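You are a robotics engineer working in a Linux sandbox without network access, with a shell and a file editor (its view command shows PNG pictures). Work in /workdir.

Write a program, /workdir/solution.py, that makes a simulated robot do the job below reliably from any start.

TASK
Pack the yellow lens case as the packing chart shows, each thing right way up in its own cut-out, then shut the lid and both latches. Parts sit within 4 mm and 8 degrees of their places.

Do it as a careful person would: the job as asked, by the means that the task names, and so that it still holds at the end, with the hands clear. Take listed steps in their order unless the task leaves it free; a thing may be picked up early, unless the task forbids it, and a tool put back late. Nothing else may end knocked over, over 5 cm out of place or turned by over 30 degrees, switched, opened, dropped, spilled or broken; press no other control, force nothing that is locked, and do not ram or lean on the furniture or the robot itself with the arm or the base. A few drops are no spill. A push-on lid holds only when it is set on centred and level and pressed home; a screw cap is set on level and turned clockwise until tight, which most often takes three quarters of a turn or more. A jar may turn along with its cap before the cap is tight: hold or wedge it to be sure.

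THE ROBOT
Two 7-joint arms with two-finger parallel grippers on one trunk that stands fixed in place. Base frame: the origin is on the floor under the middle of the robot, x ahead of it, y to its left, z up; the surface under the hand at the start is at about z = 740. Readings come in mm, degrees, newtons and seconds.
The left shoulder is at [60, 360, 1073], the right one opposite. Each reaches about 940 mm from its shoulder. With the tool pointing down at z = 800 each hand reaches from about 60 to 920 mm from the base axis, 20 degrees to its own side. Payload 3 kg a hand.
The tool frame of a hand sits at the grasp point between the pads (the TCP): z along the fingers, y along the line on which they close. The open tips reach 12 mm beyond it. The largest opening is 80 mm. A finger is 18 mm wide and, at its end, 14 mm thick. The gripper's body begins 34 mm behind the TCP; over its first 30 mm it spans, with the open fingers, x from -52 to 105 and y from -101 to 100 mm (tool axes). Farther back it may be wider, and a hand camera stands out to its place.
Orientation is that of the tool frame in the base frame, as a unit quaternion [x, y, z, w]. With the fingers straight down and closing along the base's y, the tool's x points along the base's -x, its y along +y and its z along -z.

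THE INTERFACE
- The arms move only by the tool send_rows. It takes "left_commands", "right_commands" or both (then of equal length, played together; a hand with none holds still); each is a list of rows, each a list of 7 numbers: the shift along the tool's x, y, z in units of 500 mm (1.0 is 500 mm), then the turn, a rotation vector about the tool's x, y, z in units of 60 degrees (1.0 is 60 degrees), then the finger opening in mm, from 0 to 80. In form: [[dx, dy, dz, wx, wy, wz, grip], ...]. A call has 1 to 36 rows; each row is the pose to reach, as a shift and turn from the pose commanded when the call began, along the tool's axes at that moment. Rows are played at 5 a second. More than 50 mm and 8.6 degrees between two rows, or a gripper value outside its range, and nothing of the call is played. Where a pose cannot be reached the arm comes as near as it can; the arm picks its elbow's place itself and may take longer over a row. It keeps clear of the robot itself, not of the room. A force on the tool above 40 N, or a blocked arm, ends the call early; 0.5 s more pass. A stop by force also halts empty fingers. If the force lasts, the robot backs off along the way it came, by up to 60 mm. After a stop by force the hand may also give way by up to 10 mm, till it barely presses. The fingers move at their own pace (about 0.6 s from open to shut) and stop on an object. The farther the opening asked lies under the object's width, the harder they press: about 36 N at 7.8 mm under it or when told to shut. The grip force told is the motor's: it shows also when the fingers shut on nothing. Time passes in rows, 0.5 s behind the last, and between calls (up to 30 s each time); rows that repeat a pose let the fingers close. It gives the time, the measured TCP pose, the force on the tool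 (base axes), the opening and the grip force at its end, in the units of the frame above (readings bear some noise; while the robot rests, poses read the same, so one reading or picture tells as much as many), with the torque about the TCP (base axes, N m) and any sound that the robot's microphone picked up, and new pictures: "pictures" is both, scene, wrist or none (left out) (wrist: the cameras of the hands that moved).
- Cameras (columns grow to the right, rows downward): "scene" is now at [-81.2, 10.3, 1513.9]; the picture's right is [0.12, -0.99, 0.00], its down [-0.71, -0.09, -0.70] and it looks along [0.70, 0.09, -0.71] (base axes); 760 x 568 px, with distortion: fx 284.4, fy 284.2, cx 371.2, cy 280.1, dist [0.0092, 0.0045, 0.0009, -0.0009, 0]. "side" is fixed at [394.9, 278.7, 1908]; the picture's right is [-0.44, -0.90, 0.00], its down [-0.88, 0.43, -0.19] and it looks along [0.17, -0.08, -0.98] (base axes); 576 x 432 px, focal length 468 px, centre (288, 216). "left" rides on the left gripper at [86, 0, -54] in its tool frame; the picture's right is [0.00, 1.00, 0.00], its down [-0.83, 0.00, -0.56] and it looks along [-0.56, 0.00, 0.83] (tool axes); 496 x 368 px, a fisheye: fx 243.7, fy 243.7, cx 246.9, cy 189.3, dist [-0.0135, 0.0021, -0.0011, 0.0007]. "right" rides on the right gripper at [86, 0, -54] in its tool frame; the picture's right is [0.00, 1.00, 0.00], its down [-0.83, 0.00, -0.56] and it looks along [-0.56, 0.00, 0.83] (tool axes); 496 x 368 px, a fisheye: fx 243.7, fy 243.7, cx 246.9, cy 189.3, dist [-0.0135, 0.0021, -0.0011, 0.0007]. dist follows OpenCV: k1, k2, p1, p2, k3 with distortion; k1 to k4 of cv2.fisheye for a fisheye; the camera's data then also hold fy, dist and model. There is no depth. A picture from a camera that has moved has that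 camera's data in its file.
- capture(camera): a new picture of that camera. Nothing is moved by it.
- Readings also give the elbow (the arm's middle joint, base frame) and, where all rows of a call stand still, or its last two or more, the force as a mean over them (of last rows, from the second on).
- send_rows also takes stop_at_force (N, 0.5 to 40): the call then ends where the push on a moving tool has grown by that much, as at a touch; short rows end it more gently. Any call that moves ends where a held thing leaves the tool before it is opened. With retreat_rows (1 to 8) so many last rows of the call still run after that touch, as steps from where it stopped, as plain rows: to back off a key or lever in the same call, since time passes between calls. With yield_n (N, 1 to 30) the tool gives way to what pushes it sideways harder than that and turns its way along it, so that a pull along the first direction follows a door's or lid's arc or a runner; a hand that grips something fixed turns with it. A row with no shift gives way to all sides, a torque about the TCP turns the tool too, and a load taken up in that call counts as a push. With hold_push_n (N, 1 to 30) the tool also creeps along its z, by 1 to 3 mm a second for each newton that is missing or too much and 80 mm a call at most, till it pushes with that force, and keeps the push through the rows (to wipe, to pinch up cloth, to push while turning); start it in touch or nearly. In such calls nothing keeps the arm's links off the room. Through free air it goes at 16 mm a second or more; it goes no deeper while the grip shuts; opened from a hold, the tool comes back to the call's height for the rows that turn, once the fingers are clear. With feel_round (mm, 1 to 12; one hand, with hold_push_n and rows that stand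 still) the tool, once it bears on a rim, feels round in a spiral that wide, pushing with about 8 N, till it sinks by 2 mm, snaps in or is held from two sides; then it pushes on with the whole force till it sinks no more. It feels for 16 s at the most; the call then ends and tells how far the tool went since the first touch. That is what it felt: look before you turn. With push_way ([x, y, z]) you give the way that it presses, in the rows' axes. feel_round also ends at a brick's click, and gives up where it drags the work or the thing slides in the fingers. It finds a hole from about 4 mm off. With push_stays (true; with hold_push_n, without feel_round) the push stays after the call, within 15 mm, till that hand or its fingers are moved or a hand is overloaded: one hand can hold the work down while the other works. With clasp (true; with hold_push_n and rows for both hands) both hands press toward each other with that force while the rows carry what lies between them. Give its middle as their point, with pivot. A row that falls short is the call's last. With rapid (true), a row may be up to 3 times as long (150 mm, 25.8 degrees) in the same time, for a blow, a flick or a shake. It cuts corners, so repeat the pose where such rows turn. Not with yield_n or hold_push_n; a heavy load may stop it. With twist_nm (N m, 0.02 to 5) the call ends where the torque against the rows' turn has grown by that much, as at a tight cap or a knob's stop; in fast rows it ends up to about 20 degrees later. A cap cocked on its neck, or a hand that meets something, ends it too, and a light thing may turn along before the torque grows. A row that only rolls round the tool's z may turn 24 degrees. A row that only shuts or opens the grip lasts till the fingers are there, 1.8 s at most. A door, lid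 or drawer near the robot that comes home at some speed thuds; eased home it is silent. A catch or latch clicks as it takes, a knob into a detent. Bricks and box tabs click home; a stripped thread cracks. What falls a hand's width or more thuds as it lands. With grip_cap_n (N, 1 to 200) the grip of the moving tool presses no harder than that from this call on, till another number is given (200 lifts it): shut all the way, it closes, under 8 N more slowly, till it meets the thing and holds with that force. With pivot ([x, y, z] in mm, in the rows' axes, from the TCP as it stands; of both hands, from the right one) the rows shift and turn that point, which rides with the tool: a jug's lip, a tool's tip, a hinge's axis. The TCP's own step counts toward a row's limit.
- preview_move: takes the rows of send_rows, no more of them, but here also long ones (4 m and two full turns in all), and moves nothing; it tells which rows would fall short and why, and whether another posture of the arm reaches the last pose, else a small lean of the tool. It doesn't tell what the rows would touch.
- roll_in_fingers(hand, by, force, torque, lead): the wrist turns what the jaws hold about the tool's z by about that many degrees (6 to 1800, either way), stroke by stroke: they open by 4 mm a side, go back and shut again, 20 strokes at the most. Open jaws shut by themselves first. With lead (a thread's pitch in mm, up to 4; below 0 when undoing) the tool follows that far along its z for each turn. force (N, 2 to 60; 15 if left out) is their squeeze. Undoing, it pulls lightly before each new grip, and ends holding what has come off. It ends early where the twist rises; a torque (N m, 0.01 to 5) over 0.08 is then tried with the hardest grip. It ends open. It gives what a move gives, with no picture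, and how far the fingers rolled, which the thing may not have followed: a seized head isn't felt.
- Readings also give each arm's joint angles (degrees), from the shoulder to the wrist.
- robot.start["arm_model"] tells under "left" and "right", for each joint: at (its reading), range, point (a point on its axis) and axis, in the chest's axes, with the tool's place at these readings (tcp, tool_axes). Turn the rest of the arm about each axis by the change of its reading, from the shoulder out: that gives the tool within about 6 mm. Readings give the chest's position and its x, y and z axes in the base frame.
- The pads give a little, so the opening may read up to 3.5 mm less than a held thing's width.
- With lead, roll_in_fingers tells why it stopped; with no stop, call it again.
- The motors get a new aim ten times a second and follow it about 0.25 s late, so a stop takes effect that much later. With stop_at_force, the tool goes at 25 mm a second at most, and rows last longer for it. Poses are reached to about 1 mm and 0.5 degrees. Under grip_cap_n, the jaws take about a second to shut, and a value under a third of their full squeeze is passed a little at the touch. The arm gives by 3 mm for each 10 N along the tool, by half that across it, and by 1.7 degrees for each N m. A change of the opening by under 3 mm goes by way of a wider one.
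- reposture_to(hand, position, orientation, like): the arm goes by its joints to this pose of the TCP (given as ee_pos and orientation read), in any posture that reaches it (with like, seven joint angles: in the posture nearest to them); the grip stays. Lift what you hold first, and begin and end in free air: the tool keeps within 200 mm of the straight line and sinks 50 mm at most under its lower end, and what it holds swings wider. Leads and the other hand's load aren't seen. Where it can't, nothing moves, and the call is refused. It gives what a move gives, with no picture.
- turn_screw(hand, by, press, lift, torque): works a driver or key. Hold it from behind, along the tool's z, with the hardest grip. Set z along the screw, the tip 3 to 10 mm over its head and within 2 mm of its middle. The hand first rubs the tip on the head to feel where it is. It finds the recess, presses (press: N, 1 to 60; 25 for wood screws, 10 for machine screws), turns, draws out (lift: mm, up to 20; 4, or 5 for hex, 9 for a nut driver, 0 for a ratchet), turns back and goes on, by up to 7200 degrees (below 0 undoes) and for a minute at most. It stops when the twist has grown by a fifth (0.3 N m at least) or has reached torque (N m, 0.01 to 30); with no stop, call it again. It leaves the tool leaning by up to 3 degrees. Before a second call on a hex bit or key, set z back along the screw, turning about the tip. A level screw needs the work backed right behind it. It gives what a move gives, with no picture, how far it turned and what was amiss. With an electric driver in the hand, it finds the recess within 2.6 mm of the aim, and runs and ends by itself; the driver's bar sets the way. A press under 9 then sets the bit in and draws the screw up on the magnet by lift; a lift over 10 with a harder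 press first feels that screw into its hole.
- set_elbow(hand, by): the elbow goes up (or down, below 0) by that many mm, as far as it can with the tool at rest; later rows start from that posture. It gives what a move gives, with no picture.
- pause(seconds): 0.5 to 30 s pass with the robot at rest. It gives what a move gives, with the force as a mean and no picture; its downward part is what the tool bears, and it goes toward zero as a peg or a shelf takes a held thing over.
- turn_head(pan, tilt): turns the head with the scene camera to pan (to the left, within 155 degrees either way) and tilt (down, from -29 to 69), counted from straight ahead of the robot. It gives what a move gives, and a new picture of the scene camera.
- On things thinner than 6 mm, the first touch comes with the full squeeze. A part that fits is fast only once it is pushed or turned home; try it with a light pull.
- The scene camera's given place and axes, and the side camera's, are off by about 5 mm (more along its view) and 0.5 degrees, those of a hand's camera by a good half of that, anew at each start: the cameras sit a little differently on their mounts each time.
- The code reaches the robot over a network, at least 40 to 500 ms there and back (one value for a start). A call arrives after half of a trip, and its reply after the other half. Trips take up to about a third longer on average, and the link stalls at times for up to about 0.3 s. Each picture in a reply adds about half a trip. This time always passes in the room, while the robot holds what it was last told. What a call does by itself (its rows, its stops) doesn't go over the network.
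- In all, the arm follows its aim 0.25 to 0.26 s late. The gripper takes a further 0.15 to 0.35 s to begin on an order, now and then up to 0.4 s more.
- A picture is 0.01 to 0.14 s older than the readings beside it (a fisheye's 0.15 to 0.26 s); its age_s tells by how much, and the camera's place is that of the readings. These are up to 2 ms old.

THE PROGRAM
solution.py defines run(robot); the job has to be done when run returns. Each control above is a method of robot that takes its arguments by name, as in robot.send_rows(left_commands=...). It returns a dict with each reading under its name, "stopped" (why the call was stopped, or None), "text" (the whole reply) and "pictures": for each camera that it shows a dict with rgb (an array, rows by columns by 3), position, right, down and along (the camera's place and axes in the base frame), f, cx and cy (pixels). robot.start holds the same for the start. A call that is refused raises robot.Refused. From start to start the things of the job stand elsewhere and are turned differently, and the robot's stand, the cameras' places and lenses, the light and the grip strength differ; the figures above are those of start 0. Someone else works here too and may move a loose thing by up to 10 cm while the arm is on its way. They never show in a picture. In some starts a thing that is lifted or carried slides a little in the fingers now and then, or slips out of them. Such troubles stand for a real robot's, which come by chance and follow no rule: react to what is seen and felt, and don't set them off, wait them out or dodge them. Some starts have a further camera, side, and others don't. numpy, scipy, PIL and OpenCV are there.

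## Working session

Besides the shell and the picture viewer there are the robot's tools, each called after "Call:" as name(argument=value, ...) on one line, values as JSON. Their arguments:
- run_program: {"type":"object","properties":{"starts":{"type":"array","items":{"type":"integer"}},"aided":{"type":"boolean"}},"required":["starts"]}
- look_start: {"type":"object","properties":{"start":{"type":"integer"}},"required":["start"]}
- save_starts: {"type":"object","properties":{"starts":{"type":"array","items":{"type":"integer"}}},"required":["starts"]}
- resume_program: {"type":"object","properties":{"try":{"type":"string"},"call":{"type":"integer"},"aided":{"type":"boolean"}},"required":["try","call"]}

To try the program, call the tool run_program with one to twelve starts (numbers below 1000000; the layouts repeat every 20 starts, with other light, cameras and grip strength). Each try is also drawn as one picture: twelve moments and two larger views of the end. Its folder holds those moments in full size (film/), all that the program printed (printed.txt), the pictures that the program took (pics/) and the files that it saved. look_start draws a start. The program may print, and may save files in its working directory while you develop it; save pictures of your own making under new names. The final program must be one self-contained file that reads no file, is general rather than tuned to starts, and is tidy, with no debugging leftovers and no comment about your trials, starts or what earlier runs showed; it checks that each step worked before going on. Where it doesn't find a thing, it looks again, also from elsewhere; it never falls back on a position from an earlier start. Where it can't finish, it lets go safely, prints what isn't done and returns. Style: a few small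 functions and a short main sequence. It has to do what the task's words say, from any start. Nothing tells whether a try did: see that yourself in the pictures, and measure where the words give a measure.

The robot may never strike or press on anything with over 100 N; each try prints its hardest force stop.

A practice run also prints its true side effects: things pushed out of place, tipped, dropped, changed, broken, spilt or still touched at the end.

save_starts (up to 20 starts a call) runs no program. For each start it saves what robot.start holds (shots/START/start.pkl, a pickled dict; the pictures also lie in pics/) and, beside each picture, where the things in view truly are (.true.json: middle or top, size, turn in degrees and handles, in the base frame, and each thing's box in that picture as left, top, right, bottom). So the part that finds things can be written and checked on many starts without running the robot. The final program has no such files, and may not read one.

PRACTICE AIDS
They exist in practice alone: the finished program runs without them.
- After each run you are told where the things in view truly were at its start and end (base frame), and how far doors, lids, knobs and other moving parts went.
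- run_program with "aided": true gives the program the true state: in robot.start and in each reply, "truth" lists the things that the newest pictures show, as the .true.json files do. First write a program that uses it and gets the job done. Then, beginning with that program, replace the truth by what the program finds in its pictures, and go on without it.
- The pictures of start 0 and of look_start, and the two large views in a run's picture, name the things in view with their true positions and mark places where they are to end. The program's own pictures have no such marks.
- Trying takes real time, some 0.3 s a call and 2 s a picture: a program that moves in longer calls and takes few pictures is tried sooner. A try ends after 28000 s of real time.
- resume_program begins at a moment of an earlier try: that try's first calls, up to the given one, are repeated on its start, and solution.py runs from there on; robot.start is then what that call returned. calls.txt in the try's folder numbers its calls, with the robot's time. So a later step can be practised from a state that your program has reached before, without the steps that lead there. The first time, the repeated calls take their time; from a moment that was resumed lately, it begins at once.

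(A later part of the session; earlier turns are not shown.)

View /tmp/a.png

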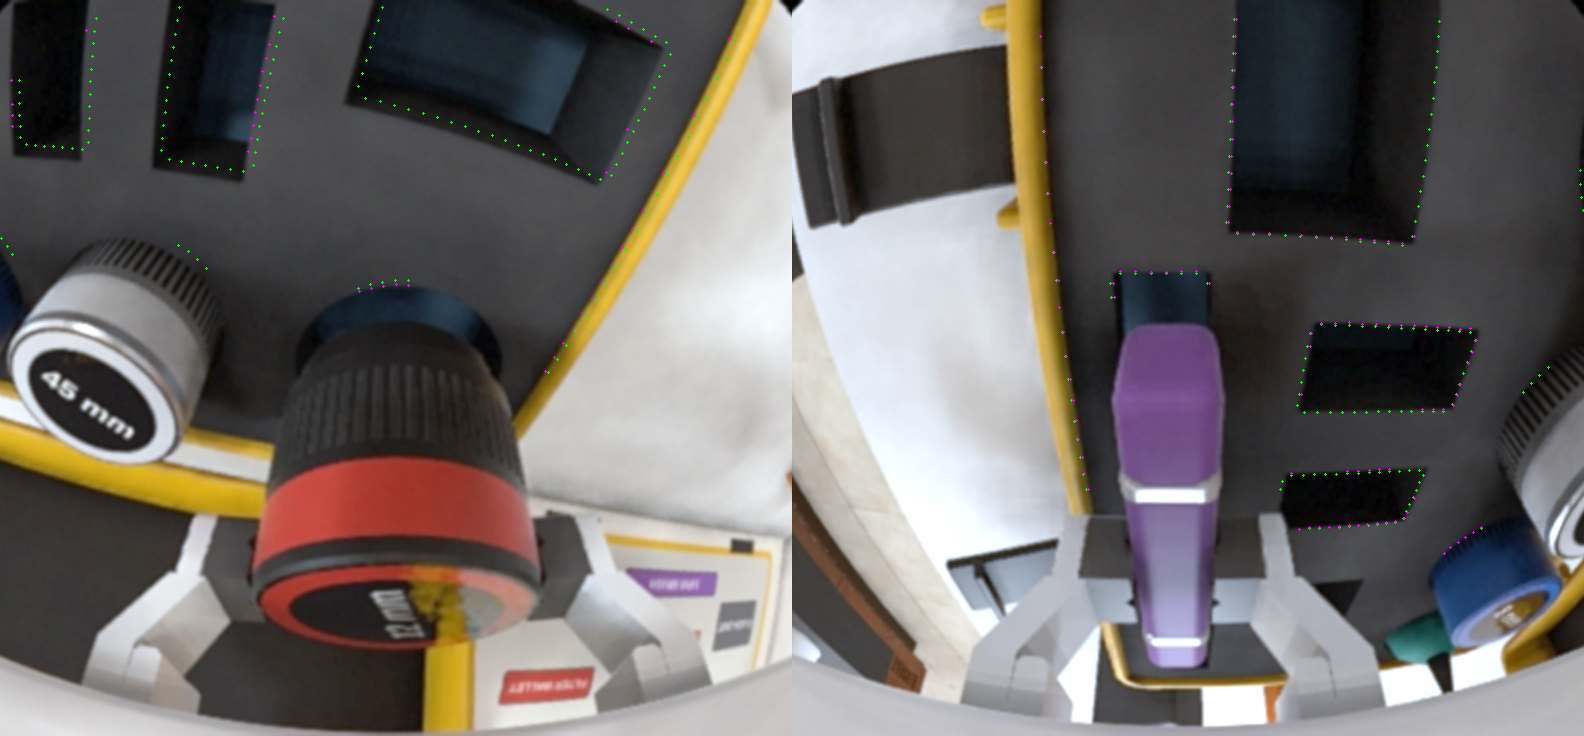

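```bash
cd /workdir; cat src/1_geometry.py src/2_models.py src/3_vision.py
```

```text
"""Packs the yellow lens case as its chart shows, then shuts the lid and both latches.

Lengths are in mm, angles in degrees, poses are 4 x 4 matrices in the base frame. The case's own
frame has its origin on the table under the middle of the body, x toward the hinge and z up.
"""
import itertools
from dataclasses import dataclass, field

import cv2
import numpy as np
from scipy.ndimage import map_coordinates
from scipy.spatial import cKDTree
from scipy.spatial.transform import Rotation

# ---------------------------------------------------------------------------------- geometry

X, Y, Z = np.eye(3)


def frame(at=(0, 0, 0), turn=(0, 0, 0)):
    pose = np.eye(4)
    pose[:3, :3] = cv2.Rodrigues(np.radians(np.array(turn, float)))[0]
    pose[:3, 3] = at
    return pose


def inverse(pose):
    return np.linalg.inv(pose)


def apply(pose, points):
    return points @ np.swapaxes(pose[..., :3, :3], -1, -2) + (pose[:3, 3] if pose.ndim == 2 else pose[:, None, :3, 3])


def unit(v):
    return v / (np.linalg.norm(v, axis=-1, keepdims=True) + 1e-9)


def turn_of(pose):
    return Rotation.from_matrix(pose[:3, :3]).as_rotvec(degrees=True)


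def shifted(pose, by):
    return frame(by) @ pose


def distance(a, b):
    return np.linalg.norm(a[:3, 3] - b[:3, 3])


def angle_between(a, b):
    return np.linalg.norm(turn_of(inverse(a) @ b))


def dot(a, b):
    return (a * b).sum(-1, keepdims=True)


def nudged(pose, change, axes):
    """The pose, shifted and turned about its own origin along the given axes."""
    moved = frame(turn=axes @ change[3:6]) @ pose
    moved[:3, 3] = pose[:3, 3] + axes @ change[:3]
    return moved


def box_points(low, high, step):
    """Points all over the surface of a box."""
    ticks = [np.linspace(a, b, int(np.ceil((b - a) / step)) + 1) for a, b in zip(low, high)]
    grid = np.stack(np.meshgrid(*ticks), -1).reshape(-1, 3)
    return grid[((grid == low) | (grid == high)).any(1)]


class Solids:
    """Boxes and cylinders, each given as (pose, half sizes, is it round about its z)."""

    def __init__(self, solids):
        self.into = inverse(np.array([s[0] for s in solids]))
        self.half = np.array([s[1] for s in solids], float)
        self.round = [s[2] for s in solids]

    def gaps(self, points, radii=0.0):
        """The gap between each solid (rows) and the nearest ball of each set of balls (columns)."""
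        gaps = []
        for into, half, is_round in zip(self.into, self.half, self.round):
            x, y, z = np.abs(into[:3, :3] @ points.reshape(-1, 3).T + into[:3, 3:])
            out = np.array([np.hypot(x, y) - half[0], z - half[2]] if is_round else [x - half[0], y - half[1], z - half[2]])
            gap = np.sqrt((np.maximum(out, 0)**2).sum(0)) + np.minimum(out.max(0), 0)
            gaps.append((gap.reshape(points.shape[:-1]) - radii).min(-1))
        return np.array(gaps)

    def hide(self, points, eye):
        """Which points lie behind a solid as seen from the eye."""
        rays = (points - eye).T
        ways, hidden = rays / np.sqrt((rays**2).sum(0)), np.zeros(len(points), bool)
        for into, half in zip(self.into, self.half):
            start = apply(into, eye)
            cone = start @ start - half @ half
            near = np.flatnonzero(-start @ into[:3, :3] @ ways > (np.sqrt(cone) if cone > 0 else -np.inf))
            if len(near):
                ray = into[:3, :3] @ rays[:, near] + 1e-9
                a, b = (-half - start)[:, None] / ray, (half - start)[:, None] / ray
                enter, leave = np.minimum(a, b).max(0), np.maximum(a, b).min(0)
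                hidden[near] |= (enter < leave) & (enter > 0) & (enter < 0.99)
        return hidden


def block(pose, low, high):
    return pose @ frame(np.add(low, high) / 2), np.subtract(high, low) / 2, False


# ------------------------------------------------------------------------ what things look like

PALE, DARK, RED, ORANGE, YELLOW, GREEN, TEAL, BLUE, PURPLE = (1 << k for k in range(9))
CUT_OUT, GLOSSY = 0, DARK | YELLOW | ORANGE
# Each colour's hues end at this angle, and it counts as plain below this saturation.
HUES = ((13, RED, 0.24), (33, ORANGE, 0.38), (70, YELLOW, 0.38), (150, GREEN, 0.19), (192, TEAL, 0.24), (250, BLUE, 0.28),
        (330, PURPLE, 0.19), (361, RED, 0.24))


@dataclass
class Shape:
    """Coloured skin points (point, normal, colours), edges (point, tangent, normal, colours on
    the left) and the corners of the convex hull, all about the middle of the shape."""
    size: np.ndarray
    skin: np.ndarray
    edges: np.ndarray = field(default_factory=lambda: np.zeros((0, 10)))
    hull: np.ndarray = None
    round: bool = False

    def __post_init__(self):
        self.size = np.array(self.size, float)
        self.tree = cKDTree(self.skin[:, :3])
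        self.parts = [(np.zeros(3), self.size / 2)]
        self.spins = np.array([frame(turn=Z * a) for a in range(0, 360, 15 if self.round else 180)])
        self.surface = self.skin[:, :3] if self.hull is None else np.vstack([self.skin[::3, :3], self.hull[::3]])

    def solids(self, pose, margin=0):
        return [(pose @ frame(middle), np.add(half, margin), self.round) for middle, half in self.parts]


def rows_of(*columns):
    """Stacks per-point columns and constants into one array."""
    count = len(columns[0])
    return np.hstack([np.broadcast_to(c, (count, np.shape(c)[-1] if np.ndim(c) else 1)) for c in columns])


def spokes(count):
    angle = (np.arange(count) + 0.5) * 2 * np.pi / count
    return np.c_[np.cos(angle), np.sin(angle), 0 * angle]


def loop(middle, size, corner=2.0):
    """Points and counter-clockwise tangents on a level circle or rectangle."""
    if len(size) == 1:
        out = spokes(int(size[0]))
        return middle + out * size[0] / 2, np.cross(Z, out)
    points, tangents = [], []
    for out, depth, length in ((X, *size), (-X, *size), (Y, *size[::-1]), (-Y, *size[::-1])):
        along = np.linspace(-1, 1, int(length / 3))[:, None] * (length / 2 - corner)
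        points.append(middle + out * depth / 2 + along * np.cross(Z, out))
        tangents.append(np.cross(Z, out) + 0 * along)
    return np.vstack(points), np.vstack(tangents)


def patch(middle, size, colours, step):
    """Skin points on a level circle or rectangle."""
    ticks = [((np.arange(n) + 0.5) / n - 0.5) * s for s in (size[0], size[-1]) for n in [max(2, round(s / step))]]
    points = np.stack(np.meshgrid(*ticks, [0.0]), -1).reshape(-1, 3)
    if len(size) == 1:
        points = points[np.linalg.norm(points, axis=1) < size[0] / 2 - 1]
    return rows_of(points + middle, Z, colours)


def placed(pose, skin):
    return np.c_[apply(pose, skin[:, :3]), skin[:, 3:6] @ pose[:3, :3].T, skin[:, 6]]


FACES = [frame(turn=t) for t in ((0, 0, 0), (90, 0, 0), (-90, 0, 0), (0, 90, 0), (0, -90, 0), (180, 0, 0))]


def brick(size, colours, corner, step=7):
    """A box with rounded edges."""
    skin = []
    for face in FACES:
        a, b, c = np.abs(face[:3, :3].T @ size)
        skin.append(placed(face, patch(Z * c / 2, (a - 2, b - 2), colours, step)))
    bulge = unit(np.array(list(itertools.product((0, 0.5, 1), repeat=3))[1:])) * corner
    signs = np.array(list(itertools.product((-1, 1), repeat=3)))
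    hull = signs[:, None] * (np.array(size) / 2 - corner + bulge)
    return Shape(size, np.vstack(skin), hull=hull.reshape(-1, 3))


def lathe(height, profile, hull_from=0):
    """A round thing from its profile: (radius, height, colours up to the next point), from the top."""
    skin, edges, hull = [], [np.zeros((0, 10))], []
    for k, ((r0, z0, colours), (r1, z1, below)) in enumerate(zip(profile, profile[1:])):
        def ring(part, count):
            out = spokes(count)
            return (out * (r0 + part * (r1 - r0)) + Z * (z0 + part * (z1 - z0) - height / 2),
                    unit(out * (z0 - z1) + Z * (r1 - r0)))
        rings = max(1, round(np.hypot(r1 - r0, z1 - z0) / 6))
        for part in (np.arange(rings) + 0.5) / rings:
            skin.append(rows_of(*ring(part, 4 + int((r0 + r1) / 2.5)), colours))
        points, normals = ring(1, 48)
        if k >= hull_from:
            hull.append(points)
        if not colours & below and (k == 0 or r0 == r1):
            way = -1 if colours == PALE else 1
            edges.append(rows_of(points, way * np.cross(Z, spokes(48)), normals, colours if way > 0 else below))
    width = 2 * max(p[0] for p in profile)
    return Shape((width, width, height), np.vstack(skin), np.vstack(edges), np.vstack(hull), True)


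def flash_unit():
    shape = brick((56, 34, 74), DARK, 3)
    x, y, z = shape.skin[:, :3].T
    shape.skin[(z > 10) & (np.abs(y) > 16), 6] = DARK | PALE
    shape.skin[z > 36.5, 6] = np.where((np.abs(x) < 22) & (np.abs(y) < 13), PALE, DARK)[z > 36.5]
    shape.edges = rows_of(*loop(Z * 37.2, (44.8, 27.2)), Z, PALE)
    return shape


WIDE = lathe(60, [(0, 60, GLOSSY), (20.2, 60, RED), (26, 60, RED | DARK), (27.6, 59, RED | DARK), (28, 55.5, RED), (28, 41, DARK),
                  (28, 16, DARK), (26.5, 8, DARK), (22.5, 0, DARK | PALE), (0, 0, DARK | PALE)])
PORTRAIT = lathe(76, [(0, 76, GLOSSY), (18, 76, PALE), (23, 76, DARK | PALE), (25, 74, DARK | PALE), (25, 70, PALE),
                      (25, 54, DARK | PALE), (25, 20, DARK | PALE), (23.5, 9, DARK), (20, 0, DARK | PALE),
                      (0, 0, DARK | PALE)])
FISHEYE = lathe(50, [(0, 50, GLOSSY), (16.2, 50, BLUE), (21, 50, BLUE), (22.5, 48, BLUE), (22.5, 24, BLUE | DARK),
                     (22.5, 14, BLUE), (21.3, 7, DARK), (18, 0, DARK | PALE), (0, 0, DARK | PALE)])
BLOWER = lathe(86, [(0, 86, DARK), (2, 86, DARK), (5, 64, TEAL), (11, 62, TEAL), (17, 57, TEAL), (20, 51, TEAL),
                    (21, 44, TEAL), (21, 20, TEAL), (20, 11, TEAL), (17, 4, TEAL), (13, 0, TEAL), (0, 0, TEAL)], 1)
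BLOWER.parts = [(Z * -15, (21, 21, 28)), (Z * 28, (8, 8, 15))]
FLASH = flash_unit()
BATTERY = brick((38, 20, 54), ORANGE, 2.5)
WALLET = brick((58, 18, 58), RED, 3)
CARDS = brick((70, 14, 46), GREEN, 3)
BRUSH = brick((96, 16, 22), PURPLE, 4)

# The chart, in the order of packing: name, shape, telling colour, the middle of its cut-out's floor
# and its turn in the case's frame, and the height above its foot at which the pads take it.
CHART = (("air blower", BLOWER, TEAL, (46, -105, 10), 0, 58),
         ("fisheye lens", FISHEYE, BLUE, (46, -48, 36), 0, 46),
         ("portrait lens", PORTRAIT, DARK, (46, 18, 16), 0, 70),
         ("wide lens", WIDE, RED, (46, 94, 30), 0, 53),
         ("lens brush", BRUSH, PURPLE, (-70, 6, 50), 90, 21),
         ("card holder", CARDS, GREEN, (-62, -86, 38), 90, 41),
         ("filter wallet", WALLET, RED, (-14, -80, 28), 90, 52),
         ("battery", BATTERY, ORANGE, (-20, 34, 32), 0, 48),
         ("battery", BATTERY, ORANGE, (-20, -8, 32), 0, 48),
         ("flash unit", FLASH, DARK, (-40, 92, 18), 90, 66))
FOAM, RIM, LID_TOP = 60, 64, 108
HINGE, TAB, LID_OPEN = (100, 0, 64), np.array([-112, 0, 80]), 100
LATCH_PIVOTS, LATCH_OPEN = {"left": (-101, 85, 30), "right": (-101, -85, 30)}, 70


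def cut_out_size(shape, turn):
    return shape.size[:1] + 2 if shape.round else shape.size[[1, 0] if turn else [0, 1]] + 2


def lid_frame(angle):
    """Carries points of the shut lid to where they are at this opening, in the case's frame."""
    return frame(HINGE, Y * angle) @ frame(np.negative(HINGE))


def latch_frame(side, angle):
    return frame(LATCH_PIVOTS[side], -Y * angle)


def open_case():
    body = placed(frame(Z * 32), brick((190, 280, 64), YELLOW, 8, 20).skin)
    lid = placed(frame(Z * 86), brick((190, 280, 44), YELLOW, 8, 20).skin)
    body[body[:, 5] > 0.5, 6] = DARK | BLUE
    rim = loop(Z * RIM, (185, 275))[0][::3]
    lining = patch(Z * 98, (160, 250), DARK, 20) * (1, 1, 1, 1, 1, -1, 1)
    lid = np.vstack([lid[lid[:, 5] > -0.5], lining, rows_of(rim, -Z, YELLOW)])
    points, tangents = loop(Z * FOAM, (179, 269), 10)
    inward = np.cross(Z, tangents)
    edges = [rows_of(points, -tangents, inward + 0.05 * Z, YELLOW)[::2],
             rows_of(points + 3 * Z, -tangents, -inward + 0.05 * Z, YELLOW)[::2]]
    for _, shape, _, (x, y, _), turn, _ in CHART:
        edges.append(rows_of(*loop(np.array([x, y, FOAM]), cut_out_size(shape, turn)), Z, CUT_OUT))
    return Shape((190, 280, 64), np.vstack([body, rows_of(rim, Z, YELLOW), placed(lid_frame(LID_OPEN), lid)]), np.vstack(edges))


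def chart_print(scale=1.325):
    marks = [(np.array([x, y, 0]) * scale, (cut_out_size(shape, turn) - 2) * scale, colour)
             for _, shape, colour, (x, y, _), turn, _ in CHART if colour != DARK and shape is not WIDE]
    return Shape((310, 420, 0), np.vstack([patch(*mark, 8) for mark in marks]),
                 np.vstack([rows_of(*loop(middle, size), Z, colour) for middle, size, colour in marks]))


CASE = open_case()
BOARD, BOARD_REST = chart_print(), frame(Z * 127.5, Y * -60)
SHUT_CASE, LATCH = brick((190, 280, LID_TOP), YELLOW, 8, 20), brick((6, 30, 44), DARK, 1)


# ------------------------------------------------------------------------------------ vision

def colour_labels(rgb):
    """The picture balanced to its own white, and one colour label for each pixel."""
    image = cv2.GaussianBlur(rgb.astype(np.float32), (0, 0), 0.7)
    pixels = image[::3, ::3].reshape(-1, 3)
    pixels = pixels[(pixels.min(1) > 0.6 * pixels.max(1)) & (pixels.min(1) > 8)]
    bright = pixels.sum(1)
    low, high = np.percentile(bright, (70, 95))
    image /= np.median(pixels[(bright >= low) & (bright <= high)], axis=0)
    hue, saturation, value = cv2.split(cv2.cvtColor(image, cv2.COLOR_RGB2HSV))
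    tops, colours, least = map(np.array, zip(*HUES))
    band = np.searchsorted(tops, hue)
    plain = (saturation < least[band]) | (saturation * value < 0.09)
    return image, np.where(plain, np.where(value < 0.47, DARK, PALE), colours[band])


class View:
    """A picture with its camera. Mount is the camera's correction, shared by all its pictures."""

    def __init__(self, picture, mount, blinds=()):
        self.picture, self.mount, self.blinds = picture, mount, list(blinds)
        self.image, self.labels = colour_labels(picture["rgb"])
        self.told = frame(picture["position"])
        axes = np.array([picture["right"], picture["down"], picture["along"]]).T
        self.told[:3, :3] = Rotation.from_matrix(axes).as_matrix()
        self.fisheye = picture.get("model") == "fisheye"
        self.lens = np.array(picture.get("dist", np.zeros(5)), float)
        self.focal = np.array([picture["f"], picture.get("fy", picture["f"])])
        self.centre = np.array([picture["cx"], picture["cy"]])

    def pose(self, change=0.0):
        mount = self.mount + change
        return self.told @ frame(mount[:3], mount[3:])

    def eye(self):
        return self.pose()[:3, 3]

    def pixels(self, points, change=0.0):
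        local = apply(inverse(self.pose(change)), points)
        side, k = np.hypot(local[..., 0], local[..., 1]) + 1e-9, self.lens
        if self.fisheye:
            t = np.arctan2(side, local[..., 2])
            radius = t * (1 + t**2 * (k[0] + t**2 * (k[1] + t**2 * (k[2] + t**2 * k[3]))))
        else:
            t = side / np.maximum(local[..., 2], 1)
            radius = t * (1 + t**2 * (k[0] + t**2 * k[1]))
        return local[..., :2] * (radius / side)[..., None] * self.focal + self.centre

    def shows(self, points, solids):
        """The points' pixels, and which points are in the picture and not hidden."""
        pixels = self.pixels(points)
        shown = ((pixels > 3) & (pixels < np.array(self.labels.shape[::-1]) - 4)).all(-1)
        if self.fisheye:
            shown &= np.linalg.norm(pixels - self.centre, axis=-1) < 0.49 * self.labels.shape[1]
        if self.blinds or solids:
            shown[shown] = ~Solids(self.blinds + list(solids)).hide(points[shown], self.eye())
        return pixels, shown

    def index(self, pixels):
        whole = np.clip(np.rint(pixels), 0, np.array(self.labels.shape[::-1]) - 1).astype(int)
        return whole[..., 1], whole[..., 0]

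    def label_at(self, pixels):
        return self.labels[self.index(pixels)]

    def votes(self, colour, points, solids):
        """1 for the points that show close to this colour, -0.6 for those that show far from it."""
        pixels, shown = self.shows(points, solids)
        away = cv2.distanceTransform((self.labels != colour).astype(np.uint8), cv2.DIST_L2, 3)[self.index(pixels)]
        return shown * np.where(away * np.linalg.norm(points - self.eye(), axis=1) < 18 * self.focal[0], 1, -0.6)

    def colour_at(self, pixels):
        where = [pixels[..., 1], pixels[..., 0]]
        return np.stack([map_coordinates(self.image[..., k], where, order=1, mode="nearest") for k in range(3)], -1)


def likeness(shape, poses, views, solids=(), most=160):
    """How well the pictures' colours fit the shape at each pose (0 to 1), and how well it shows (0 to about 1)."""
    skin = shape.skin[(shape.skin[:, 6] != DARK | PALE)]
    skin = skin[np.random.default_rng(0).permutation(len(skin))[:most]]
    colours = skin[:, 6].astype(int)
    groups = (colours[:, None] == np.unique(colours)).astype(float)
    points, normals = apply(poses, skin[:, :3]), skin[:, 3:6] @ np.swapaxes(poses[:, :3, :3], 1, 2)
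    right, total, area = 0.0, 0.0, 0.0
    for view in views:
        ray = view.eye() - points
        pixels, shown = view.shows(points, solids)
        weight = shown * np.maximum((unit(ray) * normals).sum(-1) - 0.1, 0) * (view.focal[0] / np.linalg.norm(ray, axis=-1))
        labels = view.label_at(pixels)
        agrees = (labels & colours) > 0
        weight = weight * np.where(agrees | (labels <= DARK), 1, 0.5)
        right, total, area = right + (weight * agrees) @ groups, total + weight @ groups, area + weight.sum(1)
    share = np.sqrt(total) + 1e-9
    score = np.exp((np.log((right + 0.05) / (total + 0.5)) * share).sum(1) / share.sum(1))
    return score, area / len(skin)


def outline(shape, eye):
    """Points, tangents and inner colours of the edges that show from an eye in the shape's frame."""
    edges = shape.edges[(unit(eye - shape.edges[:, :3]) * shape.edges[:, 6:9]).sum(1) > 0.1]
    edges = edges[:, [0, 1, 2, 3, 4, 5, 9]]
    if shape.hull is not None:
        ahead = unit(-eye)
        right = unit(np.cross(ahead, (0.31, 0.53, 0.79)))
        rays = shape.hull - eye
        flat = np.c_[rays @ right, rays @ np.cross(right, ahead)] / (rays @ ahead)[:, None]
        corners = shape.hull[cv2.convexHull(flat.astype(np.float32), returnPoints=False)[:, 0]]
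        sides = np.roll(corners, -1, 0) - corners
        lengths = np.linalg.norm(sides, axis=1)
        ends = np.cumsum(lengths)
        marks = np.arange(1, ends[-1], max(2, ends[-1] / 120))
        k = np.searchsorted(ends, marks)
        points = corners[k] + unit(sides[k]) * (marks - ends[k] + lengths[k])[:, None]
        colours = shape.skin[shape.tree.query(points)[1], 6]
        edges = np.vstack([edges, np.c_[points, unit(sides[k]), colours][colours != DARK | PALE]])
    return edges[:, :3], edges[:, 3:6], edges[:, 6].astype(int)


def match_edges(shape, pose, view, solids, reach):
    """Looks up to reach mm across each edge of the shape for that edge in the picture. Gives the edge
    points, the pixels found for them, the edges' normals there, and how many were looked for."""
    points, tangents, colours = outline(shape, apply(inverse(pose), view.eye()))
    pixels, shown = view.shows(apply(pose, points), solids)
    points, tangents, colours, pixels = points[shown], tangents[shown], colours[shown, None], pixels[shown]
    along = unit(view.pixels(apply(pose, points + 0.1 * tangents)) - pixels)
    normals = np.c_[-along[:, 1], along[:, 0]]
    reach = np.clip(reach * view.focal[0] / np.linalg.norm(view.eye() - pose[:3, 3]), 2, 40)
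    steps = np.arange(-np.ceil(reach) - 4, np.ceil(reach) + 4.1, 0.5)
    lines = pixels[:, None] + steps[:, None] * normals[:, None]
    seen, inside = view.colour_at(lines), (view.label_at(lines) & colours) > 0
    signal = np.where(colours == CUT_OUT, 22 * (0.6 * seen[..., 2] - seen[..., 0]), inside)
    summed = np.cumsum(signal, axis=1)
    fall = (2 * summed[:, 7:-8] - summed[:, 3:-12] - summed[:, 11:-4]) / 4
    best = (np.minimum(fall, 1 + 0.1 * fall) * np.exp(-0.5 * (steps[7:-8] / reach)**2)).argmax(1)
    row = np.arange(len(points))[:, None]
    near = 7 + best[:, None] + np.arange(-3, 4)
    slope = np.where(colours == CUT_OUT, np.maximum(-np.diff(signal, axis=1), 0),
                     np.linalg.norm(np.diff(seen**2, axis=1), axis=-1))[row, near]**2
    offset = (slope * (steps[near] + 0.25)).sum(1) / (slope.sum(1) + 1e-12)
    found = fall[row[:, 0], best] > 0.55
    expected = found | (colours[:, 0] > PALE) & ~inside.all(1) | (colours[:, 0] > DARK) | (colours[:, 0] == CUT_OUT)
    return points[found], (pixels + offset[:, None] * normals)[found], normals[found], expected.sum()


ON_TABLE = (30, 30, 1e-3, 1e-3, 1e-3, 30)
MOUNT_SLACK = (3, 3, 5, 0.4, 0.4, 0.4)


def fit(shape, pose, views, solids=(), slack=ON_TABLE, reaches=(8, 4, 2, 1), axes=np.eye(3), calibrate=False):
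    """Moves the pose, within its slack along the axes, till the shape's edges lie on those in the
    pictures; it can correct the cameras' mounts as well. Gives the pose and the share of edges that fit."""
    mounts = list({id(v.mount): v.mount for v in views}.values()) if calibrate else []
    slot = {id(m): slice(6 * k + 6, 6 * k + 12) for k, m in enumerate(mounts)}
    stiffness = 1 / np.r_[slack, MOUNT_SLACK * len(mounts)]**2
    change, start = np.zeros(len(stiffness)), pose
    for reach in reaches:
        matches = [match_edges(shape, pose, view, solids, reach) for view in views]

        def misses(state):
            moved = nudged(start, state, axes)
            return np.concatenate([
                ((v.pixels(apply(moved, points), state[slot[id(v.mount)]] if mounts else 0.0) - found) * normals).sum(1)
                for v, (points, found, normals, _) in zip(views, matches)])

        miss, step = misses(change), 0 * change
        slopes = np.stack([(misses(change + 0.01 * way) - miss) / 0.01 for way in np.eye(len(change))], 1)
        prior = np.concatenate([change[:6], *mounts])
        for scale in np.geomspace(max(reach, 1), max(reach / 4, 0.5), 6):
            weights = 0.5 / (1 + ((miss + slopes @ step) / scale)**2)**2
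            step = -np.linalg.solve(slopes.T * weights @ slopes + np.diag(stiffness), slopes.T @ (weights * miss) + stiffness * prior)
        change[:6] += step[:6]
        for mount in mounts:
            mount += step[slot[id(mount)]]
        pose = nudged(start, change, axes)
    return pose, (np.abs(miss + slopes @ step) < 1.2).sum() / (sum(m[3] for m in matches) + 10)


def grid(low, high, step):
    """Level points from one corner to the other."""
    ticks = [np.arange(a, b + 1e-6, step) for a, b in zip(low[:2], high[:2])]
    return np.stack(np.meshgrid(*ticks, [low[2]]), -1).reshape(-1, 3)


def scattered(rest, spots, yaws):
    """The resting pose, turned to each yaw and set down at each spot."""
    poses = np.repeat([frame(turn=Z * yaw) @ rest for yaw in yaws], len(spots), 0)
    poses[:, :3, 3] += np.tile(spots, (len(yaws), 1))
    return poses


def follow(shape, pose, views, solids=(), slack=ON_TABLE, **options):
    """The fitted pose and its quality, from 0 to 1."""
    if shape.round and pose[2, 2] > 0.99 and "axes" not in options:
        slack = (*slack[:5], 1e-3)
    pose, share = fit(shape, pose, views, solids, slack, **options)
    return pose, np.sqrt(share) * likeness(shape, pose[None], views, solids)[0][0]


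def search(shape, poses, views, solids=(), step=8, tries=4):
    """Refines the likeliest of these poses. Gives the best one and its quality."""
    def merit(poses, most):
        score, seen = np.hstack([likeness(shape, poses[k:k + 2000], views, solids, most) for k in range(0, len(poses), 2000)])
        return score * seen / (seen + 0.03)

    found, merits = [(None, 0.0)], merit(poses, 100) if len(poses) else np.zeros(1)
    while len(found) <= tries and merits.max() > 0.25:
        pose = poses[merits.argmax()]
        merits[(np.linalg.norm((poses - pose)[:, :3, 3], axis=1) < 2.5 * step) & ((poses[:, :3, 0] @ pose[:3, 0])**2 > 0.7)] = 0
        for size in (step, step, step / 2):
            near = scattered(shifted(pose, -pose[:3, 3]), pose[:3, 3] + grid((-size, -size, 0), (size, size), size / 2),
                             np.linspace(-8, 8, 5) * size / step)
            pose = near[merit(near, 250).argmax()]
        found.append(follow(shape, pose, views, solids))
    return max(found, key=lambda pair: pair[1])
```

```bash
cd /workdir; cat src/4_arm.py src/5_scene.py
```

```text
# -------------------------------------------------------------------------------------- arms

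class Trouble(Exception):
    """A step did not go as planned."""


def tool(at, yaw=0.0, tilt=0.0):
    """Fingers down, closing along y, camera toward -x; then leaned away from the camera and turned."""
    return frame(at, Z * yaw) @ frame(turn=Y * (180 + tilt))


def yaw_of(pose):
    return np.degrees(np.arctan2(-pose[0, 1], pose[1, 1]))


PALM = np.vstack([rows_of(box_points(low, high, step), 3) for low, high, step in (
    ((-15, -101, -50), (15, 101, -34), 16), ((-22, -101, -100), (22, 101, -70), 26),
    ((-53, -17, -85), (-29, 17, -44), 21), ((-40, -88, -155), (40, 88, -120), 45))]
    + [[(92, 0, -66, 24), (60, 0, -80, 12), (0, 0, -120, 48), (0, 0, -207, 60), (0, 0, -250, 50)]])
FINGER = np.array([(x, y, z) for x in (-9, -3, 3, 9) for y, z in (
    (0, 12), (7, 12), (14, 12), (14, 2), (14, -8), (20, -18), (26, -28), (0, 2), (0, -8), (6, -25))], float)
UPPER_ARM, FOREARM = 326.6, 392.8
JOINTS_LOW, JOINTS_HIGH = (-100, -70, -1, 49, -95, 10, -195), (100, 88, 1, 167, 95, 160, 105)


def corner_angle(a, b, opposite):
    return np.arccos(np.clip((a**2 + b**2 - opposite**2) / (2 * a * b), -1, 1))


def hand_balls(opening):
    finger = FINGER + Y * opening / 2
    return np.vstack([rows_of(finger, 0), rows_of(finger * (1, -1, 1), 0), PALM])


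class Arm:
    """One arm: where it can go, and the calls that take it there."""

    def __init__(self, robot, side):
        self.robot, self.side, self.sign = robot, side, 1 if side == "left" else -1
        self.reply, self.heard = robot.start, ""
        self.shoulder = (np.array(robot.start["chest position"])
                         + robot.start["arm_model"][side]["point"][0] @ np.array(robot.start["chest axes"]))
        self.aim, self.opening = self.pose(), min(80.0, self.reading("grip_width"))
        self.mount, self.load, self.retreat = np.zeros(6), None, []

    def reading(self, name):
        return self.reply[f"{self.side}_{name}"]

    def pose(self):
        return frame(self.reading("ee_pos"), Rotation.from_quat(self.reading("orientation")).as_rotvec(degrees=True))

    def posture(self, poses):
        """With the elbow straight up: which poses are in easy reach, the joint angles, balls round the forearm."""
        ahead = poses[:, :3, 2]
        flange = poses[:, :3, 3] - 207 * ahead
        forearm = unit(unit(flange - self.shoulder) - 0.6 * Z)
        for _ in range(8):
            out = unit(forearm - dot(forearm, ahead) * ahead)
            wrist = flange - 88 * out
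            span, level = np.linalg.norm(wrist - self.shoulder, axis=1, keepdims=True), unit(wrist - self.shoulder)
            dip = corner_angle(span, FOREARM, UPPER_ARM) + np.radians(12.1)
            forearm = level * np.cos(dip) - unit(Z - level[:, 2:] * level) * np.sin(dip)
        inward, across = self.sign * np.cross(ahead, out), self.sign * unit(np.cross(level, Z))
        joints = np.degrees(np.hstack([
            -self.sign * np.arctan2(level[:, 1:2], level[:, :1]),
            np.arccos(level[:, 2:]) - corner_angle(span, UPPER_ARM, FOREARM), 0 * span,
            np.pi - corner_angle(UPPER_ARM, FOREARM, span),
            -self.sign * np.arctan2(dot(np.cross(across, inward), forearm), dot(across, inward)),
            np.arccos(dot(forearm, ahead)),
            np.arctan2(dot(poses[:, :3, 0], inward), -dot(poses[:, :3, 0], out))])) + (0, -14.6, 0, 26.7, 0, 0, 0)
        joints[:, 6] = (joints[:, 6] + 225) % 360 - 225
        balls = [wrist + inward * aside - forearm * back for aside, back in ((0, 0), (85, 0), (75, 80), (45, 170), (0, 270))]
        return ((joints > JOINTS_LOW) & (joints < JOINTS_HIGH)).all(1), joints, np.stack(balls, 1)

    def balls(self, poses, opening):
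        """Middles and radii of balls that cover the hand and the forearm at each pose."""
        hand = hand_balls(opening)
        return (np.concatenate([apply(poses, hand[:, :3]), self.posture(poses)[2]], 1),
                np.r_[hand[:, 3], 62, 58, 52, 62, 72])

    def solids(self, pose):
        """The arm at this pose, for the other one to keep clear of."""
        middles, radii = self.balls(pose[None], 80)
        return [block(pose, (-25, -103, -100), (25, 103, -30)), block(pose, (-45, -92, -160), (45, 92, -100)),
                *[(frame(middle), (radius,) * 3, True) for middle, radius in zip(middles[0], radii) if radius > 20]]

    def line(self, keys, step=35.0, turn=8.0):
        """Poses along straight lines through the keys, turning the way that the last joint allows."""
        poses, twists = [keys[0]], self.posture(np.array(keys))[1][:, 6]
        for a, b, twist in zip(keys, keys[1:], self.sign * np.diff(twists)):
            yaw = twist + (yaw_of(b) - yaw_of(a) - twist + 180) % 360 - 180
            lean = turn_of(inverse(a) @ frame(turn=-Z * yaw) @ b)
            count = int(max(distance(a, b) / step, (abs(yaw) + np.linalg.norm(lean)) / turn) + 0.999) or 1
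            for part in np.arange(1, count + 1) / count:
                poses.append(frame(turn=Z * yaw * part) @ a @ frame(turn=lean * part))
                poses[-1][:3, 3] = a[:3, 3] + part * (b[:3, 3] - a[:3, 3])
        return np.array(poses)

    def send(self, poses, **options):
        """Plays the poses as rows. Gives the reason if the robot stopped early."""
        for first in range(0, len(poses), 36):
            steps = inverse(self.aim) @ np.array(poses[first:first + 36])
            rows = [[*map(float, s[:3, 3] / 500), *map(float, turn_of(s) / 60), float(self.opening)] for s in steps]
            self.reply = self.robot.send_rows(**{f"{self.side}_commands": rows}, **options)
            self.heard += self.reply["text"]
            self.aim = self.aim @ steps[-1]
            if self.reply["stopped"] or distance(self.aim, self.pose()) > 15:
                self.aim = self.pose()
                return self.reply["stopped"] or "it fell short"
        return None

    def move(self, *keys, step=35.0, turn=8.0, **options):
        stop = self.send([*self.line([self.aim, *keys], step, turn)[1:], keys[-1]], **options)
        if stop:
            raise Trouble(f"the {self.side} arm stopped: {stop}")

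    def swing(self, keys):
        """Goes by the joints, which keeps the elbow up, in hops short enough to stay near the straight lines."""
        for key in keys:
            path = self.line([self.aim, key], 10, 3)
            steps = np.linalg.norm(np.diff(path[:, :3], axis=0), axis=1)
            gone = np.cumsum(np.hypot(steps[:, 3] / 230, steps[:, 2] / 0.45))
            for pose in [*path[1:][np.searchsorted(gone, np.linspace(0, gone[-1], int(gone[-1]) + 2)[1:-1])], key]:
                self.reply = self.robot.reposture_to(
                    hand=self.side, position=pose[:3, 3].tolist(), orientation=Rotation.from_matrix(pose[:3, :3]).as_quat().tolist(),
                    like=self.posture(pose[None])[1][0].tolist())
                self.aim = self.pose() if self.reply["stopped"] else pose
                if self.reply["stopped"]:
                    raise Trouble(f"the {self.side} arm stopped: {self.reply['stopped']}")

    def feel(self, *keys, force=5.0):
        """Moves slowly and tells whether a touch ended the move."""
        return bool(self.send(self.line([self.aim, *keys], 4, 2)[1:], stop_at_force=force))

    def settle(self, goal, within=0.8):
        """Steers the aim till the measured pose is the goal."""
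        for _ in range(3):
            miss = np.r_[(goal - self.pose())[:3, 3], turn_of(goal @ inverse(self.pose()))]
            if np.linalg.norm(miss * (1, 1, 0.3, 0.7, 0.7, 0.7)) < within:
                return
            self.send([nudged(self.aim, 0.75 * np.clip(miss, -4, 4), np.eye(3))])

    def grip(self, opening, **options):
        self.opening = opening
        self.send([self.aim] * (5 if opening == 0 else 3), **options)
        return self.reading("grip_width")

    def look(self):
        pose, gap = self.pose(), self.reading("grip_width") / 2
        blinds = [block(pose, (-25, -103, -100), (19, 103, -33))]
        for side in (pose, pose @ frame(turn=Z * 180)):
            blinds += [block(side, (-11, gap - 0.5, -12), (11, gap + 16, 13.5)), block(side, (-12, gap + 2, -40), (12, gap + 29, -8))]
        return View(self.robot.capture(camera=self.side)["pictures"][self.side], self.mount, blinds)


# ------------------------------------------------------------------------------------- scene

TABLE_HEIGHT, TABLE_LOW, TABLE_HIGH = 740, (-215, -600, -100), (490, 600, 0)


@dataclass(eq=False)
class Thing:
    name: str
    shape: Shape
    colour: int
    floor: tuple
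    turn: float
    hold: float
    pose: np.ndarray = None
    packed: bool = False


class Scene:
    """Where the table, the case, the chart's board and the things were last seen."""

    def __init__(self):
        self.table = self.case = self.board = None
        self.lid, self.holder, self.things = LID_OPEN, [], [Thing(*row) for row in CHART]

    def seat(self, thing):
        return self.case @ frame(thing.floor + Z * thing.shape.size[2] / 2, Z * thing.turn)

    def loose(self):
        return [thing for thing in self.things if not thing.packed]

    def all_known(self):
        return all(thing.pose is not None for thing in self.loose())

    def lid_solids(self):
        lid = self.case @ lid_frame(self.lid)
        return [block(lid, (-95, -140, RIM), (95, 140, LID_TOP)), block(lid, (-116, -30, 74), (-95, 30, 86))]

    def latch_solids(self):
        return [block(self.case @ latch_frame(side, LATCH_OPEN), (-6, -18, -8), (8, 18, 62)) for side in LATCH_PIVOTS]

    def thing_solids(self, but=None, margin=0):
        poses = [(t, self.seat(t) if t.packed else t.pose) for t in self.things if t is not but]
        return [solid for thing, pose in poses if pose is not None for solid in thing.shape.solids(pose, margin)]

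    def solids(self, but=None, margin=0):
        """All that stands on the table."""
        board = [] if self.board is None else [block(self.board, (-150, -212, -150), (162, 212, 1))]
        return [block(self.case, (-95, -140, 0), (95, 140, FOAM)), block(self.case, (95, -112, 52), (107, 112, 72)),
                *self.lid_solids(), *self.latch_solids(), *board, *self.thing_solids(but, margin)]

    def obstacles(self, but=None):
        """The same with the case's rim, the table and the walls beside and behind it."""
        rim = [block(self.case, low, high) for low, high in (
            ((-95, -140, 0), (-89, 140, RIM)), ((89, -140, 0), (95, 140, RIM)),
            ((-95, -140, 0), (95, -134, RIM)), ((-95, 134, 0), (95, 140, RIM)))]
        room = [block(self.table, (-400, -900, -100), TABLE_HIGH), block(self.table, (-600, 605, 0), (900, 900, 900)),
                block(self.table, (505, -900, 0), (900, 900, 900))]
        return Solids(self.solids(but) + rim + room + self.holder)

    def height(self, pose):
        return pose[2, 3] - self.case[2, 3]

    def at_height(self, pose, height):
        return shifted(pose, Z * (height - self.height(pose)))

    def find_case(self, views):
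        spots = grid((300, -400, TABLE_HEIGHT), (900, 400), 20) if self.case is None else self.case[:3, 3] + grid(
            (-120, -120, 0), (120, 120), 15)
        pose, quality = search(CASE, scattered(np.eye(4), spots, range(-40, 41, 10)), views, step=16, tries=3)
        if quality > 0.35:
            self.case = pose
        return quality > 0.35

    def follow_case(self, views, but=None, extra=()):
        """Refits the case, which slides easily. Tells whether it was seen."""
        solids = [*self.thing_solids(but, 3), *self.lid_solids(), *extra]
        pose, quality = follow(CASE, self.case, views, solids, (5, 5, 1e-3, 1e-3, 1e-3, 2), reaches=(5, 2, 1))
        note("case", quality, (pose - self.case)[:3, 3], turn_of(pose))
        if quality > 0.5 and (distance(pose, self.case) > 1.5 or abs(yaw_of(pose) - yaw_of(self.case)) > 0.7):
            self.case = pose
        return quality > 0.5

    def find_board(self, views):
        self.board = None
        poses = scattered(BOARD_REST, apply(self.table, grid((150, -450, 0), (450, 450), 15)), range(-20, 21, 10))
        pose, quality = search(BOARD, poses, views, self.solids(), step=12)
        self.board = pose if quality > 0.3 else None

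    def find(self, thing, views):
        """Searches the table for a thing."""
        solids, rest = self.solids(thing), frame(Z * thing.shape.size[2] / 2)
        spots = apply(self.table, grid((*TABLE_LOW[:2], 0), TABLE_HIGH, 8))
        spots = spots[sum(view.votes(thing.colour, spots + rest[:3, 3], solids) for view in views) > 0]
        spots = spots[Solids(solids).gaps((spots + rest[:3, 3])[:, None]).min(0) > thing.shape.size[1] / 2 - 6]
        poses = scattered(rest, spots, [0] if thing.shape.round else range(0, 180, 15))
        pose, quality = search(thing.shape, poses, views, solids)
        note("find", thing.name, len(spots), quality, None if pose is None else (pose - self.case)[:3, 3])
        if quality > 0.45:
            thing.pose = pose

    def find_missing(self, views):
        """Searches for the things whose place is not known, twice as they hide one another. Tells whether all are known now."""
        for thing in 2 * sorted(self.loose(), key=lambda t: (t.colour == DARK, -t.shape.size[1])):
            if thing.pose is None:
                self.find(thing, views)
        twins = [t for t in self.loose() if t.shape is BATTERY and t.pose is not None]
        for thing, pose in zip(twins, sorted((t.pose for t in twins), key=lambda pose: -pose[1, 3])):
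            thing.pose = pose
        return self.all_known()

    def follow_things(self, view):
        """Refits the loose things that show well, and forgets the places that they have left."""
        for thing in [t for t in self.loose() if t.pose is not None]:
            solids = self.solids(thing)
            (score,), (seen,) = likeness(thing.shape, thing.pose[None], [view], solids)
            if seen > 0.12:
                pose, quality = follow(thing.shape, thing.pose, [view], solids)
                note("follow", thing.name, score, seen, quality, (pose - thing.pose)[:3, 3])
                thing.pose = pose if quality > 0.55 else thing.pose if score > 0.55 else None
```

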